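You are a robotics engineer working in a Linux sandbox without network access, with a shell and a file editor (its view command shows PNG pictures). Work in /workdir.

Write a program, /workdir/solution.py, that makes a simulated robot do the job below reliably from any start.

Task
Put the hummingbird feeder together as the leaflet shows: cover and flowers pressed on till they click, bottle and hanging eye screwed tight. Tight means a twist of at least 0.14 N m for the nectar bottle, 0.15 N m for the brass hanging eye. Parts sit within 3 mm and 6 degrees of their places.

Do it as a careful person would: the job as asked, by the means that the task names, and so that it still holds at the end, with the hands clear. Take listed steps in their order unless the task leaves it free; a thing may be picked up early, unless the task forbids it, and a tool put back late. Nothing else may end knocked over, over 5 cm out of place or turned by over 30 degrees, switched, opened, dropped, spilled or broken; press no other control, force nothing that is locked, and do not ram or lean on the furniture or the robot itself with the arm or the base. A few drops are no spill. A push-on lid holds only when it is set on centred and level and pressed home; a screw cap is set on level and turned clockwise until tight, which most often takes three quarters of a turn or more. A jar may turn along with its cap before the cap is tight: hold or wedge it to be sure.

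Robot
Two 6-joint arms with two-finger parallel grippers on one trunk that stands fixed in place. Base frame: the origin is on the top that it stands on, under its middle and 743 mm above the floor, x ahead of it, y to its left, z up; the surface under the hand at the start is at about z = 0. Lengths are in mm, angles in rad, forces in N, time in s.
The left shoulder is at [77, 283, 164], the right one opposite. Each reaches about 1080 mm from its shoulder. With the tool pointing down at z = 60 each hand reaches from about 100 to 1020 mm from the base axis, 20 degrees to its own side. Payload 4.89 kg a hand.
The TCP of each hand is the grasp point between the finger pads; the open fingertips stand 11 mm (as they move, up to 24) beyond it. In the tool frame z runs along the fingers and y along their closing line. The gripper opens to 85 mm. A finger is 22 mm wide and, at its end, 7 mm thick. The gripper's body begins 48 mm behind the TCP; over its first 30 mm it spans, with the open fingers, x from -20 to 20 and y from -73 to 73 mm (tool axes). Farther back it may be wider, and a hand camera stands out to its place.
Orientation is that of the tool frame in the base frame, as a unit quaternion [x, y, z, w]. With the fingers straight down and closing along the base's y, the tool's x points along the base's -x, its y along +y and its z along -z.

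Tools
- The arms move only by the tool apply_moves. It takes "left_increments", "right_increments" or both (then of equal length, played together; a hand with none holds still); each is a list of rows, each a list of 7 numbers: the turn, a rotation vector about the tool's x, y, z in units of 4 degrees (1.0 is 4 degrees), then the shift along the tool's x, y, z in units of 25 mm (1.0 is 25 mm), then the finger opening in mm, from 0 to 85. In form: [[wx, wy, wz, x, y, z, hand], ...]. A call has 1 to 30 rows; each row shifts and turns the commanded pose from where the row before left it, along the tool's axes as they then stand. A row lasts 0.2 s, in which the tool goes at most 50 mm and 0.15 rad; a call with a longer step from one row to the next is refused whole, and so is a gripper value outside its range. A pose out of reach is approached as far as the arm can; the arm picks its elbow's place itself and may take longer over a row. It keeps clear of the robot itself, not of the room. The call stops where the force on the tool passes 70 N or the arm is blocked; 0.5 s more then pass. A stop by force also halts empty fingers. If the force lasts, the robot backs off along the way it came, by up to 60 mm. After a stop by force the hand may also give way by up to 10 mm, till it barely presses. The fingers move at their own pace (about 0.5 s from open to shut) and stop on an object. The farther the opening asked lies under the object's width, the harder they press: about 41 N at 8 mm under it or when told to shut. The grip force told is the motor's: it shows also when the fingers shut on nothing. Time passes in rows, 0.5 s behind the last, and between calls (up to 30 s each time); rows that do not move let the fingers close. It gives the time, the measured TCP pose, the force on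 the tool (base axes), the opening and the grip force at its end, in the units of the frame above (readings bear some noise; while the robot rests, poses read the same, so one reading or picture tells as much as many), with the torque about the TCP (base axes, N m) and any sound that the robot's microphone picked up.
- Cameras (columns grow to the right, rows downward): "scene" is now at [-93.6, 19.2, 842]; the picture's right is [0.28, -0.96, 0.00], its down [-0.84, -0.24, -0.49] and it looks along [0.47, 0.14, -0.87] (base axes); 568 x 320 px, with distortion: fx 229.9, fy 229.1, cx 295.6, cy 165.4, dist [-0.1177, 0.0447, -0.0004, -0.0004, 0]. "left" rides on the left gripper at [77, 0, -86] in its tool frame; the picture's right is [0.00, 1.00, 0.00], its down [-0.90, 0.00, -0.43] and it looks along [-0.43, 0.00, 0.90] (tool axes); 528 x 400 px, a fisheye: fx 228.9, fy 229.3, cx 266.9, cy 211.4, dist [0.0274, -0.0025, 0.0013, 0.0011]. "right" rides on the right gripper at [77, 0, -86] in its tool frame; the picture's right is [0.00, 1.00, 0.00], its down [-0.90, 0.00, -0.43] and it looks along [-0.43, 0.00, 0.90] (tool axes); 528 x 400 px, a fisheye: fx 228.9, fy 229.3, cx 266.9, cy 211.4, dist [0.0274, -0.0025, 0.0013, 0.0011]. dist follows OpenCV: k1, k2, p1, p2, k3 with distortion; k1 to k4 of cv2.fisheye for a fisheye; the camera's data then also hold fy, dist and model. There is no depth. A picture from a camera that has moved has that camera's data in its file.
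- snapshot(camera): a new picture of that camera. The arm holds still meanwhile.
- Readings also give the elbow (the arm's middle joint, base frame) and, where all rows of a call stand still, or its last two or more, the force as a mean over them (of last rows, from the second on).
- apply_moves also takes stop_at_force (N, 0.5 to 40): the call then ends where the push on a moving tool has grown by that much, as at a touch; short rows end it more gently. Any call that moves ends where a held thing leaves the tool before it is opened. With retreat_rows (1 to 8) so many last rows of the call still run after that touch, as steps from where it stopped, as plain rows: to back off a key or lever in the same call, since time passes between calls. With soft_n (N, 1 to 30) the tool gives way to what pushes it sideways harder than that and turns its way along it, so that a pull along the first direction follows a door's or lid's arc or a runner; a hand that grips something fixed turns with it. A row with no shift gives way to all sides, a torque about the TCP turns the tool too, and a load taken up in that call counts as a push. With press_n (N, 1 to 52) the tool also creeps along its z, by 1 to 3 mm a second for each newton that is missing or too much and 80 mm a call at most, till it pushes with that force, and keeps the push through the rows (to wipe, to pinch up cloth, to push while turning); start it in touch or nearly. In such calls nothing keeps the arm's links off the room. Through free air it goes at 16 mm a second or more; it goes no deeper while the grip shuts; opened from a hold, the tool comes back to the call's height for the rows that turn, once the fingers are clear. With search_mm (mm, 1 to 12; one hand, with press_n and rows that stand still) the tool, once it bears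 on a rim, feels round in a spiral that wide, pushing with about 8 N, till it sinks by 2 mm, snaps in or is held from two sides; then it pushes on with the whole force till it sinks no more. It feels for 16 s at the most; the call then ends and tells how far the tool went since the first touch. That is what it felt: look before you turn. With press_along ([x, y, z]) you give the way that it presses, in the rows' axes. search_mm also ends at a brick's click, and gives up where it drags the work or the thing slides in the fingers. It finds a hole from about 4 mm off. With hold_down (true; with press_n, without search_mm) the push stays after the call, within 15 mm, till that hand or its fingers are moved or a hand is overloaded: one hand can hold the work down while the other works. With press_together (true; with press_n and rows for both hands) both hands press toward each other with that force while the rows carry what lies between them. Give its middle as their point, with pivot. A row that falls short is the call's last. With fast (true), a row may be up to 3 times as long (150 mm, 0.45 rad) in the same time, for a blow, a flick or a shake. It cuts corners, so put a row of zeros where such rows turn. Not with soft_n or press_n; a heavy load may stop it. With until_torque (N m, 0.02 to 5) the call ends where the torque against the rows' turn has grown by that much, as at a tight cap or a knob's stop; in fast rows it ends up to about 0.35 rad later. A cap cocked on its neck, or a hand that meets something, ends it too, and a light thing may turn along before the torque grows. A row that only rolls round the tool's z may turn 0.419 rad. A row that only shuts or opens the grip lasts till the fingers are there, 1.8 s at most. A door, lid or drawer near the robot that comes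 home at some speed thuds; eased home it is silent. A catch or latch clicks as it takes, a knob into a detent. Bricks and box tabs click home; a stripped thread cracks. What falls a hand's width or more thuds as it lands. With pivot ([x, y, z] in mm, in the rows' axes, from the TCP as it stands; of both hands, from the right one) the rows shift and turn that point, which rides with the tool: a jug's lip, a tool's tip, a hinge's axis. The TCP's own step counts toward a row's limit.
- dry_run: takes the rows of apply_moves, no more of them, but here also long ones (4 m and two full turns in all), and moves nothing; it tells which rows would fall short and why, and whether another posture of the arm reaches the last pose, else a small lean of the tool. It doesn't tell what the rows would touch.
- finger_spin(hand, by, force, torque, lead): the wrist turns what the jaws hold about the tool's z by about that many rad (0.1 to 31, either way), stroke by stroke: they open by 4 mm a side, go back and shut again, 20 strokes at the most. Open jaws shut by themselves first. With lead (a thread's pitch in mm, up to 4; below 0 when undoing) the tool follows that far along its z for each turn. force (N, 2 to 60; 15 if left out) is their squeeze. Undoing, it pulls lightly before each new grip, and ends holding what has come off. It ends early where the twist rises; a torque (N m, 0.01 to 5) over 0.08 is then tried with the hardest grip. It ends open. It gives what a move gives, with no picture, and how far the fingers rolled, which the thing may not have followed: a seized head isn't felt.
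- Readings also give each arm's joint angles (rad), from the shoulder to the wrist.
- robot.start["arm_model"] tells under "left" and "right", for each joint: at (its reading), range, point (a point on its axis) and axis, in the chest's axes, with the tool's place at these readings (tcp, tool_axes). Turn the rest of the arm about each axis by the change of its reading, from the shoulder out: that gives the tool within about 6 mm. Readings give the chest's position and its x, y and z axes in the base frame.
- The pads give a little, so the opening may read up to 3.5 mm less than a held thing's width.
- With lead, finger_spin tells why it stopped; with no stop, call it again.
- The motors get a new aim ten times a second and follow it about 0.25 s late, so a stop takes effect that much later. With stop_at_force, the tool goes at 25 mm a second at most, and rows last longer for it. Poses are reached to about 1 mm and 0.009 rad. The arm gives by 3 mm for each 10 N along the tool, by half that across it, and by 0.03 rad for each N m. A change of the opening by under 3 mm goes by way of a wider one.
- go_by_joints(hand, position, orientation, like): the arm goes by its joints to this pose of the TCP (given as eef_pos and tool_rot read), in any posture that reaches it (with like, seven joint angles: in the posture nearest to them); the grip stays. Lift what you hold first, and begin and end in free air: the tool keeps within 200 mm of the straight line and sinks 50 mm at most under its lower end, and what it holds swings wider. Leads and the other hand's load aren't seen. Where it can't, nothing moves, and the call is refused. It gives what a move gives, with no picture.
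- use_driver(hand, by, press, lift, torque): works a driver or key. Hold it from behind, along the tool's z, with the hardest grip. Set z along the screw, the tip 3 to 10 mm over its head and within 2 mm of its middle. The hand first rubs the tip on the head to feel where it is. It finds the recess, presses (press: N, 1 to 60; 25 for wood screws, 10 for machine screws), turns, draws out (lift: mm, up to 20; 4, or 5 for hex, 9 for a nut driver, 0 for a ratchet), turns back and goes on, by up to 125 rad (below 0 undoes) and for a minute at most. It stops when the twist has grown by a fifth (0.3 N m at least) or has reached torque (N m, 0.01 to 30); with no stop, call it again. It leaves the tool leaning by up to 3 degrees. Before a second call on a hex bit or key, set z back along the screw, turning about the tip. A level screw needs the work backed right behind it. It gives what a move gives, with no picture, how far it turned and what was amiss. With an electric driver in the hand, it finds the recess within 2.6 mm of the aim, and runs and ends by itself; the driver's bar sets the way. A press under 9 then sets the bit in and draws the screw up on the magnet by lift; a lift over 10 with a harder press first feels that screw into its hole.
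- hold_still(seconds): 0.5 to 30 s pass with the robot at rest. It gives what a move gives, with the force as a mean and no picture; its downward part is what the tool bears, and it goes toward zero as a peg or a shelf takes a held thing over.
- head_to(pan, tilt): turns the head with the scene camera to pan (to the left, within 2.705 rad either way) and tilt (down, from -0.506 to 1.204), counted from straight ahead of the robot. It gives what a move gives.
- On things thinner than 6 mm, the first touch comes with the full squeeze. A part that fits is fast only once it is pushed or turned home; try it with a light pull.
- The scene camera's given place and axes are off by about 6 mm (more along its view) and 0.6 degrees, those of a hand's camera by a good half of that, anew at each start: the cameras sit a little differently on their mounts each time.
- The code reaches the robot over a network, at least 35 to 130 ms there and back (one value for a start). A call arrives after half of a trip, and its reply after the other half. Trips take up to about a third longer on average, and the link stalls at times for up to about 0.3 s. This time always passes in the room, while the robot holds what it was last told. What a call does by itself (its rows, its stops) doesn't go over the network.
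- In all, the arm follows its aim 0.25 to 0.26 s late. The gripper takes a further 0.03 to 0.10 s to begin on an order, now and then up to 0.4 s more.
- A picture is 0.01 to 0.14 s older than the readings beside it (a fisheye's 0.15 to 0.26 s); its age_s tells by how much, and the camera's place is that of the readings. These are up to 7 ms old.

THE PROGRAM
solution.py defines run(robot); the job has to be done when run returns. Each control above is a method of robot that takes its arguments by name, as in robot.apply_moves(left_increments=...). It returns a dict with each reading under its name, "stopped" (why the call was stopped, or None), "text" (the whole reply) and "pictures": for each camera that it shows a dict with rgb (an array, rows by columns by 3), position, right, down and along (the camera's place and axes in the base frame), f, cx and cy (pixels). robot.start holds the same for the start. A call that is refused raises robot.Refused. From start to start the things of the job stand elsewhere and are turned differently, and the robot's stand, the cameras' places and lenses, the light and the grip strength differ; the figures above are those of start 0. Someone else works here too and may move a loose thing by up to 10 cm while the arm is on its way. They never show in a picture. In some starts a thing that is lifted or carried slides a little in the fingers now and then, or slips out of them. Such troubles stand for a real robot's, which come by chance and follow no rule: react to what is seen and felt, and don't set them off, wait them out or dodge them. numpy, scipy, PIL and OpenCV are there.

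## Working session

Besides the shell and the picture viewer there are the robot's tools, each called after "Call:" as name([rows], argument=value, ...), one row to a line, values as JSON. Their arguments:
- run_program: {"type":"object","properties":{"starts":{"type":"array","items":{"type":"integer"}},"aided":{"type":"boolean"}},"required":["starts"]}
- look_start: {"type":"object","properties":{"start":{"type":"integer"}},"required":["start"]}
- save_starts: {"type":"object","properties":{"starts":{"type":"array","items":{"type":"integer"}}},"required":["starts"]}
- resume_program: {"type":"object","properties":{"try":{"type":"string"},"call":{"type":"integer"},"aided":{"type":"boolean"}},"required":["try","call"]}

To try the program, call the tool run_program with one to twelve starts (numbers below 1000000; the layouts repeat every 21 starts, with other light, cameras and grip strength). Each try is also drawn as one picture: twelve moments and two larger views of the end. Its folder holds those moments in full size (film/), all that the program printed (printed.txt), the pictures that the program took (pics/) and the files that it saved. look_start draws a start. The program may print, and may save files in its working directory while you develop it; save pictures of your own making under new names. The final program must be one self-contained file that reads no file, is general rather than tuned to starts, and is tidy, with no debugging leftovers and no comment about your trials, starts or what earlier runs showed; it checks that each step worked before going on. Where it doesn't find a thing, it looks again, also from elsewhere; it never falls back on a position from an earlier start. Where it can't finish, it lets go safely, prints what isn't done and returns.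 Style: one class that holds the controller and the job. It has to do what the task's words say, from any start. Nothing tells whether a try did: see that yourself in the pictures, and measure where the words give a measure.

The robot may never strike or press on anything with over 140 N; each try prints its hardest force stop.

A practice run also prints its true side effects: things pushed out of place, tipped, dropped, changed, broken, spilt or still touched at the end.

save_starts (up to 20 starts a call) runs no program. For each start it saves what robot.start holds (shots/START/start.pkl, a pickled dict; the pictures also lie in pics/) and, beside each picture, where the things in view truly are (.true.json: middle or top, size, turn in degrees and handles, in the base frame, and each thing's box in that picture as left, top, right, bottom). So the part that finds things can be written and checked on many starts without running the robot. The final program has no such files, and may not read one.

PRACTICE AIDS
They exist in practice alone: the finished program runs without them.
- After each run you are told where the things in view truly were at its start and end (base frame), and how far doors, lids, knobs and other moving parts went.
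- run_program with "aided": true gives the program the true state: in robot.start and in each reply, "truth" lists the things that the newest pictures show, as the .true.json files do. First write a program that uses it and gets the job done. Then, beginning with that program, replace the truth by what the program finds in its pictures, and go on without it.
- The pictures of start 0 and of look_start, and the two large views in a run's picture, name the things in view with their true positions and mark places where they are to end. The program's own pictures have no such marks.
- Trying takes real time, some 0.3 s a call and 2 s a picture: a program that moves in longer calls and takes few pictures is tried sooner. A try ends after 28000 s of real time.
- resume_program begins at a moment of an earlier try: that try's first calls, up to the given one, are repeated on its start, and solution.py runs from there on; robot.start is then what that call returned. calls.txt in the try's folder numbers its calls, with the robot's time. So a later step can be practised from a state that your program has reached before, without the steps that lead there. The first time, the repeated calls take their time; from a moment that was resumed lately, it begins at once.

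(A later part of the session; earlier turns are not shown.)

View /workdir/v/a.png

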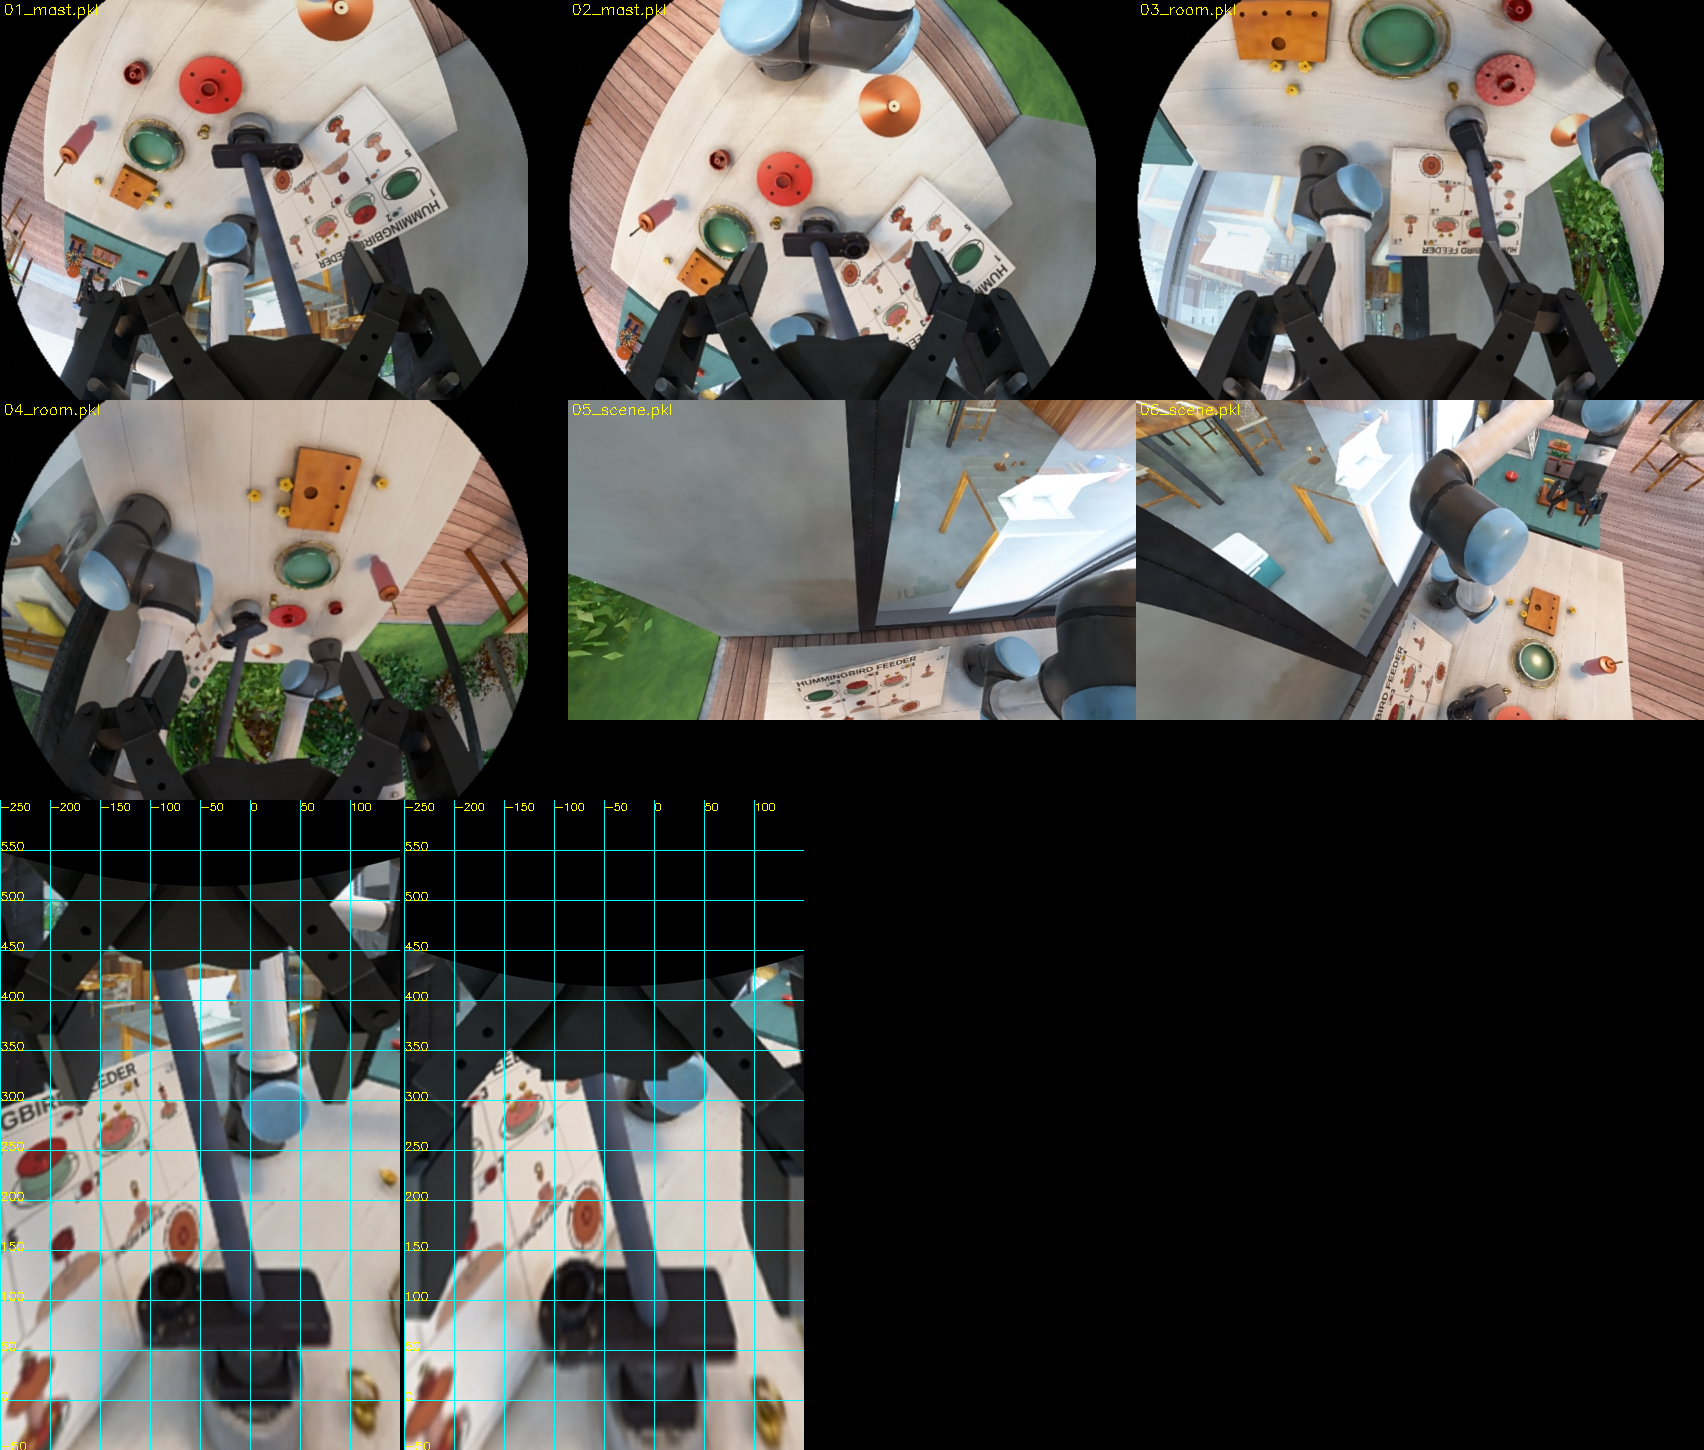

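```bash
cd /workdir && ls -la && cat src/a_head.py && cat src/d_arm.py
```

```text
total 108
drwxr-xr-x  8 agent agent 4096 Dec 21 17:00 .
drwxr-xr-x 22 root  root  4096 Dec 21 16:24 ..
-rw-r--r--  1 agent agent 1661 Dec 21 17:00 drytest.py
-rw-r--r--  1 agent agent  433 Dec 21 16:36 e1.py
-rw-r--r--  1 agent agent 1310 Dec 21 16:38 e2.py
-rw-r--r--  1 agent agent 2700 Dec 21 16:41 e3.py
-rw-r--r--  1 agent agent 1245 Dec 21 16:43 e4.py
-rw-r--r--  1 agent agent  717 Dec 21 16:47 e5.py
-rw-r--r--  1 agent agent 1140 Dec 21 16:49 e6.py
-rw-r--r--  1 agent agent 1065 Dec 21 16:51 e7.py
-rw-r--r--  1 agent agent 1328 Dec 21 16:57 e8.py
-rw-r--r--  1 agent agent  697 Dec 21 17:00 e9.py
-rw-r--r--  1 agent agent 3463 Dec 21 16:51 lib.py
-rw-r--r--  1 agent agent 3270 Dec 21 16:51 meas.py
-rw-r--r--  1 agent agent  651 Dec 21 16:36 mont.py
drwxr-xr-x  2 agent agent 4096 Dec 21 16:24 pics
-rw-r--r--  1 agent agent 1450 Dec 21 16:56 rect.py
drwxr-xr-x 13 agent agent 4096 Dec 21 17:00 runs
drwxr-xr-x 42 agent agent 4096 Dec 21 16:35 shots
-rw-r--r--  1 agent agent  792 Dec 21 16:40 show.py
-rw-r--r--  1 agent agent 4160 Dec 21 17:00 solution.py
drwxr-xr-x  2 agent agent 4096 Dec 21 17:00 src
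drwxr-xr-x  3 agent agent 4096 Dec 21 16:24 start0
-rw-r--r--  1 agent agent  600 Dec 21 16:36 tab.py
drwxr-xr-x  2 agent agent 4096 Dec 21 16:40 v
"""Puts the hummingbird feeder together: cover, four flowers, bottle, roof, ant moat, hanging eye.

Parts are found by colour in the scene and hand pictures and then measured by fitting their
outlines. Lengths are in mm, angles in rad, forces in N, torques in N m. A frame is a 4 x 4 matrix.
"""
import itertools

import cv2
import numpy as np
from scipy.spatial.transform import Rotation

UP = np.array([0.0, 0.0, 1.0])
HANDS = ("left", "right")


# ---------------------------------------------------------------- frames

def unit(v):
    v = np.asarray(v, float)
    return v / (np.linalg.norm(v, axis=-1, keepdims=True) + 1e-12)


def turn(vector):
    return Rotation.from_rotvec(vector).as_matrix()


def turn_vector(matrix):
    return Rotation.from_matrix(matrix).as_rotvec()


def wrap(angle, period=2 * np.pi):
    return (angle + period / 2) % period - period / 2


def heading(angle):
    return np.stack([np.cos(angle), np.sin(angle), np.zeros_like(angle)], -1)


def frame(position=(0, 0, 0), axes=None):
    out = np.eye(4)
    out[:3, 3] = position
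    if axes is not None:
        out[:3, :3] = axes
    return out


def inverse(pose):
    return frame(-pose[:3, :3].T @ pose[:3, 3], pose[:3, :3].T)


def apply(pose, points):
    return np.asarray(points, float) @ pose[:3, :3].T + pose[:3, 3]


def shifted(pose, by):
    return frame(pose[:3, 3] + by, pose[:3, :3])


def tilt_of(pose):
    return float(np.arccos(np.clip(pose[2, 2], -1, 1)))


def yaw_of(pose):
    return float(np.arctan2(pose[1, 0], pose[0, 0]))


def gap(a, b):
    """Distance on the table between two frames."""
    return float(np.linalg.norm(a[:2, 3] - b[:2, 3]))


def fingers_down(yaw, lean=0.0):
    """Tool axes: the camera looks towards yaw and the fingers lean that way from straight down."""
    return turn(UP * yaw) @ turn([0, -lean, 0]) @ np.diag([-1.0, 1.0, -1.0])


# ---------------------------------------------------------------- arms

SIDE = {"left": 1.0, "right": -1.0}
UPPER_ARM, FOREARM, WRIST_OFFSET, WRIST_LINK, TOOL_LENGTH = 425.0, 392.0, 134.0, 100.0, 242.0
ROLL_LIMIT = 2.95
CAMERA = frame([77.0, 0.0, -86.2], np.array([[0, 1, 0], [-0.9026, 0, -0.4305], [-0.4305, 0, 0.9026]]).T)
CAMERA_SLANT = 0.445
MAST = np.array([[0, 0, 0, 0, 0, 40, 48], [-30, 0, 150, 40, 0, 150, 36], [0, 0, 40, 0, 0, 900, 26]], float)


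def fingertip(opening):
    """How far the fingertips stand beyond the TCP at this opening."""
    return float(np.sqrt(57.5 ** 2 - (opening / 2 - 5.7) ** 2) - 33.0)


def hand_balls(opening):
    """The gripper and its camera as balls (x, y, z, radius) in the tool frame."""
    tip, half = fingertip(opening), opening / 2
    balls = [(0, 0, -68, 22), (0, 0, -100, 40), (80, 0, -97, 20), (55, 0, -112, 15), (-45, 0, -100, 21)]
    for side in (-1, 1):
        balls += [(x, side * (half + 3.5), tip - z, 3.5) for x in (-7.5, 0, 7.5) for z in (3.5, 10)]
        balls += [(x, side * (half + 5), tip - z, 5.5) for x in (-5.5, 5.5) for z in (18, 28)]
        balls += [(0, side * (half + 13), tip - 42, 14), (0, side * (half + 16), tip - 58, 17),
                  (0, side * (38 + half / 3), -68, 22), (0, side * 30, -75, 24)]
    return np.array(balls, float)


def arm_plane(shoulder, side, position, tool_z):
    """Forward and inward directions of the arm's plane and the direction of the last wrist link."""
    reach = position - TOOL_LENGTH * tool_z - shoulder
    radius = np.maximum(np.hypot(reach[..., 0], reach[..., 1]), WRIST_OFFSET + 1e-3)
    azimuth = np.arctan2(reach[..., 1], reach[..., 0]) + side * np.arcsin(WRIST_OFFSET / radius)
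    forward, inward = heading(azimuth), heading(azimuth - side * np.pi / 2)
    return forward, inward, side * np.cross(inward, tool_z)


def roll_of(shoulder, side, poses):
    """Angle of the last joint, counted anticlockwise from above when the fingers point down."""
    tool_x, tool_z = poses[..., :3, 0], poses[..., :3, 2]
    link = unit(arm_plane(shoulder, side, poses[..., :3, 3], tool_z)[2])
    return np.arctan2((np.cross(link, tool_x) * tool_z).sum(-1), -(link * tool_x).sum(-1))


def poses_with_roll(shoulder, side, position, tool_z, roll):
    link = unit(arm_plane(shoulder, side, position, tool_z)[2])
    tool_x = np.cross(tool_z, link) * np.sin(roll)[:, None] - link * np.cos(roll)[:, None]
    poses = np.tile(np.eye(4), (len(roll), 1, 1))
    poses[:, :3] = np.stack([tool_x, np.cross(tool_z, tool_x), tool_z, position], -1)
    return poses


def arm_links(shoulder, side, poses):
    """Elbow-up solution for each pose: the links as capsules (end, end, radius), and if it exists."""
    position, tool_z = poses[:, :3, 3], poses[:, :3, 2]
    forward, inward, link = arm_plane(shoulder, side, position, tool_z)
    wrist3 = position - TOOL_LENGTH * tool_z
    wrist2 = wrist3 - WRIST_LINK * unit(link)
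    wrist1 = wrist2 - (WRIST_OFFSET - 7) * inward
    out, up = ((wrist1 - shoulder) * forward).sum(-1), wrist1[:, 2] - shoulder[2]
    bend = np.arccos(np.clip((out ** 2 + up ** 2 - UPPER_ARM ** 2 - FOREARM ** 2) / (2 * UPPER_ARM * FOREARM), -1, 1))
    pitch = np.arctan2(out, up) - np.arctan2(FOREARM * np.sin(bend), UPPER_ARM + FOREARM * np.cos(bend))
    elbow = shoulder + UPPER_ARM * (np.sin(pitch)[:, None] * forward + np.cos(pitch)[:, None] * UP)
    wrist_angle = pitch + bend + np.arctan2(link[:, 2], (link * forward).sum(-1))
    exists = ((np.linalg.norm((wrist3 - shoulder)[:, :2], axis=1) > WRIST_OFFSET + 25) & (bend > 0.35) & (bend < 2.8)
              & (pitch > -1.3) & (wrist_angle > -0.9) & (wrist_angle < 4.4) & (forward[:, 0] > -0.97)
              & (np.linalg.norm(link, axis=1) > 0.4) & (abs(roll_of(shoulder, side, poses)) < ROLL_LIMIT))
    top = np.broadcast_to(shoulder, position.shape)
    links = [(top - 150 * UP, top + 10 * UP, 68), (top, top + 150 * inward, 64),
             (top + 138 * inward, elbow + 138 * inward, 52), (elbow + 150 * inward, elbow, 62),
             (elbow + 7 * inward, wrist1, 46), (wrist1 - 15 * inward, wrist2, 44),
             (wrist2 - 20 * unit(link), wrist3, 44), (wrist3 - 10 * tool_z, position - 120 * tool_z, 42)]
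    return np.stack([np.column_stack([a, b, np.full(len(a), r)]) for a, b, r in links], 1), exists


def link_balls(links):
    steps = np.linspace(0, 1, 8)[:, None]
    centres = links[..., None, :3] * (1 - steps) + links[..., None, 3:6] * steps
    radii = np.broadcast_to(links[..., None, 6:], centres.shape[:-1] + (1,))
    return np.concatenate([centres, radii], -1).reshape(links.shape[:-2] + (-1, 4))


def placed_balls(poses, balls):
    centres = np.einsum("nij,kj->nki", poses[:, :3, :3], balls[:, :3]) + poses[:, None, :3, 3]
    return np.concatenate([centres, np.broadcast_to(balls[:, 3:], centres.shape[:2] + (1,))], -1)


def capsule_room(balls, capsules):
    """Least room between the balls (n, k, 4) and the capsules ((n,) m, 7), for each n."""
    start, span = capsules[..., None, :, :3], capsules[..., None, :, 3:6] - capsules[..., None, :, :3]
    offset = balls[:, :, None, :3] - start
    along = np.clip((offset * span).sum(-1) / ((span * span).sum(-1) + 1e-9), 0, 1)
    room = np.linalg.norm(offset - along[..., None] * span, axis=-1) - capsules[..., None, :, 6] - balls[:, :, 3:]
    return room.min((1, 2))
```

```bash
cd /workdir && cat lib.py && cat e9.py && cat meas.py && cat show.py && cat drytest.py && cat tab.py && ls runs
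```

```text
import numpy as np, cv2, pickle, json, time
from scipy.spatial.transform import Rotation as Rot
U_ROT=np.radians(4.0); U_MM=25.0
def unit(v):
    v=np.asarray(v,float); return v/np.linalg.norm(v)
def rz(a): return Rot.from_rotvec([0,0,a]).as_matrix()
DOWN=np.diag([-1.,1,-1])
def down(yaw=0,pitch=0):
    # yaw: direction in which the camera looks; pitch: fingers lean that way
    return rz(yaw)@Rot.from_rotvec([0,-pitch,0]).as_matrix()@DOWN
class Base:
    def __init__(s,robot):
        s.r=robot; s.last=robot.start
        s.grip={h:min(85.,s.last[h+'_opening']) for h in('left','right')}
        s.n=0
    def pose(s,h):
        return np.array(s.last[h+'_eef_pos'],float),Rot.from_quat(s.last[h+'_tool_rot']).as_matrix()
    def rows(s,p0,R0,p1,R1,g,mm=45.,rad=0.14):
        w=Rot.from_matrix(R0.T@R1).as_rotvec()
        n=int(max(1,np.ceil(np.linalg.norm(p1-p0)/mm),np.ceil(np.linalg.norm(w)/rad)))
        out=[];R=R0
        for i in range(n):
            d=R.T@(p1-p0)/n
            out.append([*(w/n/U_ROT),*(d/U_MM),g]); R=R@Rot.from_rotvec(w/n).as_matrix()
        return [[float(x) for x in r] for r in out]
    def play(s,h,rows,**kw):
        for i in range(0,len(rows),30):
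            s.last=s.r.apply_moves(**{h+'_increments':rows[i:i+30]},**kw)
            if s.last['stopped']: break
        return s.last
    def go(s,h,p,R=None,g=None,mm=45.,rad=0.14,**kw):
        p0,R0=s.pose(h)
        if R is None:R=R0
        if g is not None:s.grip[h]=g
        p=np.array(p,float)
        r=s.play(h,s.rows(p0,R0,p,R,s.grip[h],mm,rad),**kw)
        p1,R1=s.pose(h)
        print('go',h,np.round(p,1),'err',np.round(p1-p,1),np.round(Rot.from_matrix(R1@R.T).as_rotvec(),4),'F',r[h+'_wrist_force'],r[h+'_ft_torque'],'open',r[h+'_opening'],r[h+'_grip_force'],'t',r['t'])
        return r
    def snap(s,c,name=None):
        r=s.r.snapshot(camera=c)
        p=r['pictures'][c]
        s.n+=1
        pickle.dump({'pic':p,'last':{k:v for k,v in s.last.items() if k!='pictures'},'truth':r.get('truth')},open(f'{s.n:02d}_{name or c}.pkl','wb'))
        return p
CAM_P=np.array([77.,0,-86]); CAM_A=unit([-0.4305,0,0.9026])
def view_pose(target,dist,yaw,elev):
    # elev: angle of the line of sight from straight down
    R=down(yaw,elev-0.445)
    c=np.array(target,float)-dist*(R@CAM_A)
    return c-R@CAM_P,R
class B2(Base):
    def fine(s,h,p,R=None,tol=0.4,n=4):
        p=np.array(p,float)
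        if R is None:R=s.pose(h)[1]
        for i in range(n+1):
            p0,R0=s.pose(h)
            if i and np.linalg.norm(p-p0)<tol:break
            s.play(h,s.rows(p0,R0,p,R,s.grip[h]))
        print('fine',h,np.round(p,1),i,np.round(s.pose(h)[0]-p,1))
    def hand(s,h,g):
        s.grip[h]=g
        s.play(h,[[0,0,0,0,0,0,float(g)]]);s.rep(h,'hand')
    def rep(s,h,tag=''):
        r=s.last
        extra=[l for l in r['text'].split('\n') if not l.startswith(('left_','right_','chest','head pan','t:','left joints','right joints'))]
        print(tag,h,'t',r['t'],r[h+'_eef_pos'],r[h+'_tool_rot'],'F',r[h+'_wrist_force'],r[h+'_ft_torque'],'open',r[h+'_opening'],r[h+'_grip_force'],[e[:150] for e in extra])
    def truth(s,name=''):
        r=s.r.snapshot(camera='scene')
        print('TRUTH',[(t['name'].split()[-1],t['centre'],t['yaw'],t['tilt'],t['foot_top_z']) for t in r['truth'] if name in t['name']])
    def view(s,h,name,t,d,yaw,el):
        p,R=view_pose(t,d,yaw,el); s.go(h,p,R); s.last=s.r.hold_still(seconds=0.5); s.snap(h,name)
def run(robot):
    b=B2(robot);h='right'
    b.go(h,[300,-200,380],down(1.0))
    b.go(h,[80,-200,400],down(1.57))
    b.go(h,[-40,-200,420],down(1.57,0.5));b.last=robot.hold_still(seconds=.5);b.snap(h,'mast')
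    b.go(h,[-40,-200,420],down(1.57,0.0));b.last=robot.hold_still(seconds=.5);b.snap(h,'mast')
    b.go(h,[300,-200,400],down(1.57))
    b.go(h,[300,0,400],down(2.6,0.7));b.last=robot.hold_still(seconds=.5);b.snap(h,'room')
    b.go(h,[300,-200,400],down(1.0))
    b.go('left',[400,350,420],down(-0.5)); b.go('left',[380,330,420],down(-2.3,0.5));b.last=robot.hold_still(seconds=.5);b.snap('left','room')
    for pan in [2.3,1.2]:
        robot.head_to(pan=pan,tilt=1.0);b.snap('scene')
import pickle,numpy as np,cv2,glob
from scipy.spatial.transform import Rotation as Rot
from scipy.optimize import least_squares
def cam_of(p,corr=np.zeros(6)):
    R=np.array([p['right'],p['down'],p['along']],float).T
    R=Rot.from_matrix(R).as_matrix()
    return dict(p,C=np.array(p['position'])+R@corr[:3],R=R@Rot.from_rotvec(corr[3:]).as_matrix())
def project(c,P):
    q=(np.asarray(P,float)-c['C'])@c['R']
    r=np.hypot(q[...,0],q[...,1])+1e-9;th=np.arctan2(r,q[...,2]);k=c['dist'];t2=th*th
    d=th*(1+t2*(k[0]+t2*(k[1]+t2*(k[2]+t2*k[3]))))/r
    return np.stack([c['f']*d*q[...,0]+c['cx'],c['fy']*d*q[...,1]+c['cy']],-1)
def circle(c,r,n=72):
    a=np.arange(n)*2*np.pi/n
    return np.array(c)+r*np.stack([np.cos(a),np.sin(a),0*a],1),np.stack([-np.sin(a),np.cos(a),0*a],1)
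def samp(im,uv):
    return cv2.remap(im,uv[...,0].astype(np.float32),uv[...,1].astype(np.float32),cv2.INTER_CUBIC)
def edges(c,P,T,L):
    uv=project(c,P);t=project(c,P+0.1*T)-uv;t/=np.linalg.norm(t,axis=1)[:,None];n=t[:,::-1]*[1,-1]
    s=np.arange(-L-1,L+1.01,0.25)
    im=c['rgb'].astype(np.float32)
    pr=sum(samp(im,uv[:,None]+s[None,:,None]*n[:,None]+k*t[:,None]) for k in(-.7,0,.7))/3
    g=np.linalg.norm(pr[:,8:]-pr[:,:-8],axis=2)
    i=g.argmax(1);ok=(i>0)&(i<g.shape[1]-1);i=np.clip(i,1,g.shape[1]-2);k=np.arange(len(i))
    off=s[4:-4][i]+0.25*0.5*(g[k,i-1]-g[k,i+1])/(g[k,i-1]-2*g[k,i]+g[k,i+1]-1e-9)
    dark=np.minimum(pr[k,i].max(1),pr[k,i+8].max(1))
    return uv+off[:,None]*n,n,ok&(g[k,i]>25),dark
if __name__=='__main__':
    # cover on the table, left camera, start 0
    files=sorted(glob.glob('runs/005_start0/0[1-3]*.pkl'))+['runs/007_start0/02_cover_open.pkl','runs/005_start0/05_eye.pkl','runs/005_start0/08_cup.pkl','runs/005_start0/10_dish.pkl']
    pics=[pickle.load(open(f,'rb'))['pic'] for f in files]
    x=np.array([0,0,0,0,0,0,296,287,np.radians(-81),65.5,9,19.5,27,14.5,46,4.6,10.])
    def model(x):
        c=np.array([x[6],x[7],0]);out=[circle(c+[0,0,x[10]],x[9],120),circle(c+[0,0,x[12]],x[11],40),circle(c+[0,0,x[12]],x[13],40)]
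        for k in range(4):
            a=x[8]+k*np.pi/2;out.append(circle(c+[x[14]*np.cos(a),x[14]*np.sin(a),x[16]],x[15],16))
        return np.vstack([o[0] for o in out]),np.vstack([o[1] for o in out])
    for L in [9,7,5,3,2,2,1.5]:
        P,T=model(x);obs=[edges(cam_of(p,x[:6]),P,T,L) for p in pics]
        def res(y,split=False):
            P,_=model(y)
            o=[(((project(cam_of(p,y[:6]),P)-u)*n).sum(1))[ok] for p,(u,n,ok,d) in zip(pics,obs)]
            if split:return o
            return np.concatenate(o+[(y[9:10]-65.5)*30,(y[12:13]-27)*30,(y[9:]-x[9:])*(10 if L>4 else .1),y[:3]/3,y[3:6]/.006])
        x=least_squares(res,x,loss='cauchy',f_scale=max(.3,L/6),x_scale='jac').x
        print(L,np.round(x[:3],2),np.round(np.degrees(x[3:6]),2),np.round(x[6:],2),[round(float(np.median(abs(o))),2) for o in res(x,True) if len(o)])
    out=[]
    for p in pics[:6]:
        im=cv2.resize(p['rgb'][:,:,::-1],None,fx=2,fy=2,interpolation=cv2.INTER_CUBIC)
        for u in project(cam_of(p,x[:6]),model(x)[0]):cv2.circle(im,tuple(np.round((u+.5)*2-.5).astype(int)),1,(0,255,0),-1)
        out.append(im[150:650,250:800])
    cv2.imwrite('v/a.png',np.vstack([np.hstack(out[:3]),np.hstack(out[3:])]))
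import sys,pickle,cv2,numpy as np
# show.py out cols scale crop(x0,y0,x1,y1|all) pkls
out=sys.argv[1];cols=int(sys.argv[2]);sc=float(sys.argv[3]);crop=sys.argv[4]
ims=[]
for f in sys.argv[5:]:
    i=cv2.imread(f) if f.endswith('png') else pickle.load(open(f,'rb'))['pic']['rgb'][:,:,::-1].copy()
    if crop!='all':
        x0,y0,x1,y1=map(int,crop.split(','));i=i[y0:y1,x0:x1]
    i=cv2.resize(i,None,fx=sc,fy=sc,interpolation=cv2.INTER_CUBIC if sc>1 else cv2.INTER_AREA)
    cv2.putText(i,f.split('/')[-1],(3,14),0,0.5,(0,255,255),1);ims.append(i)
h=max(i.shape[0] for i in ims);w=max(i.shape[1] for i in ims)
rows=(len(ims)+cols-1)//cols
M=np.zeros((h*rows,w*cols,3),np.uint8)
for k,i in enumerate(ims):
    r,c=divmod(k,cols);M[r*h:r*h+i.shape[0],c*w:c*w+i.shape[1]]=i
cv2.imwrite(out,M)
import pickle,re
exec(open('src/a_head.py').read()+open('src/d_arm.py').read())
D=pickle.load(open('runs/011_start0/dry.pkl','rb'))
SH={h:np.array([60,420*SIDE[h],164.]) for h in HANDS}
st=pickle.load(open('shots/0/start.pkl','rb'))
for h in HANDS:
    T=frame(st[h+'_eef_pos'],Rotation.from_quat(st[h+'_tool_rot']).as_matrix())[None]
    print(arm_links(SH[h],SIDE[h],T)[0][0,2,3:6],st[h+'_elbow'],roll_of(SH[h],SIDE[h],T),st[h+'_joint angles'],np.abs(poses_with_roll(SH[h],SIDE[h],T[:,:3,3],T[:,:3,2],roll_of(SH[h],SIDE[h],T))-T).max())
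res={0:[],1:[],2:[]}
for i,(h,way,t,cur) in enumerate(D):
    o='left' if h=='right' else 'right'
    p0,p1,R=np.array(way[-2][0],float),np.array(way[-1][0],float),way[-1][1]
    m=re.findall(r'\(row (\d): ([^;]*); short by ([\d.]+) mm and ([\d.]+)',t)
    if m and (int(m[0][0])!=len(way) or 'meet' not in m[0][1]):continue
    short=float(m[0][2]) if m else 0
    T=frame(p1+unit(p0-p1)*short,R)[None]
    L,ex=arm_links(SH[h],SIDE[h],T);Lo,_=arm_links(SH[o],SIDE[o],frame(*cur[o])[None])
    hb=placed_balls(T,hand_balls(85));B=np.concatenate([link_balls(L[:,5:]),hb],1)
    own=capsule_room(B,L[:,:3])[0];ownw=capsule_room(link_balls(L[:,5:]),L[:,:3])[0]
    allb=np.concatenate([link_balls(L[:,2:]),hb],1)
    mast=capsule_room(allb,MAST)[0];oth=capsule_room(allb,Lo[0])[0]
    g=0 if i<160 else 1 if i<280 else 2
    res[g].append((bool(m),round([own,mast,oth][g]),int(T[0,2,3]),bool(ex[0]),short,round(ownw)))
for g in res:
    print(g,'short:',sorted((r[1],r[2])+(() if r[3] else ('X',)) for r in res[g] if r[0]))
    print(g,'ok   :',sorted((r[1],r[2])+(() if r[3] else ('X',)) for r in res[g] if not r[0])[:22])
import json,pickle,glob
for s in range(0,24):
    try: st=pickle.load(open(f'shots/{s}/start.pkl','rb'))
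    except: continue
    th={}
    for c in ['scene','left','right']:
        for t in json.load(open(f'shots/{s}/pics/000_{c}.true.json'))['things']:
            th[(t['name'],tuple(t['centre']))]=t
    print('==',s,st['left_eef_pos'],st['right_eef_pos'],st['head pan, tilt'], st['scene']['position'] if 'scene' in st else '')
    print('; '.join(f"{k[0].split()[-1]} {[int(x) for x in t['centre']]} s{[int(x) for x in t['size']]} y{int(t['yaw'])} t{t['tilt']}" for k,t in sorted(th.items())))
002_start1
004_start0
005_start0
006_start0
007_start0
008_start0
009_start4
009_start7
010_start0
011_start0
012_start15
```

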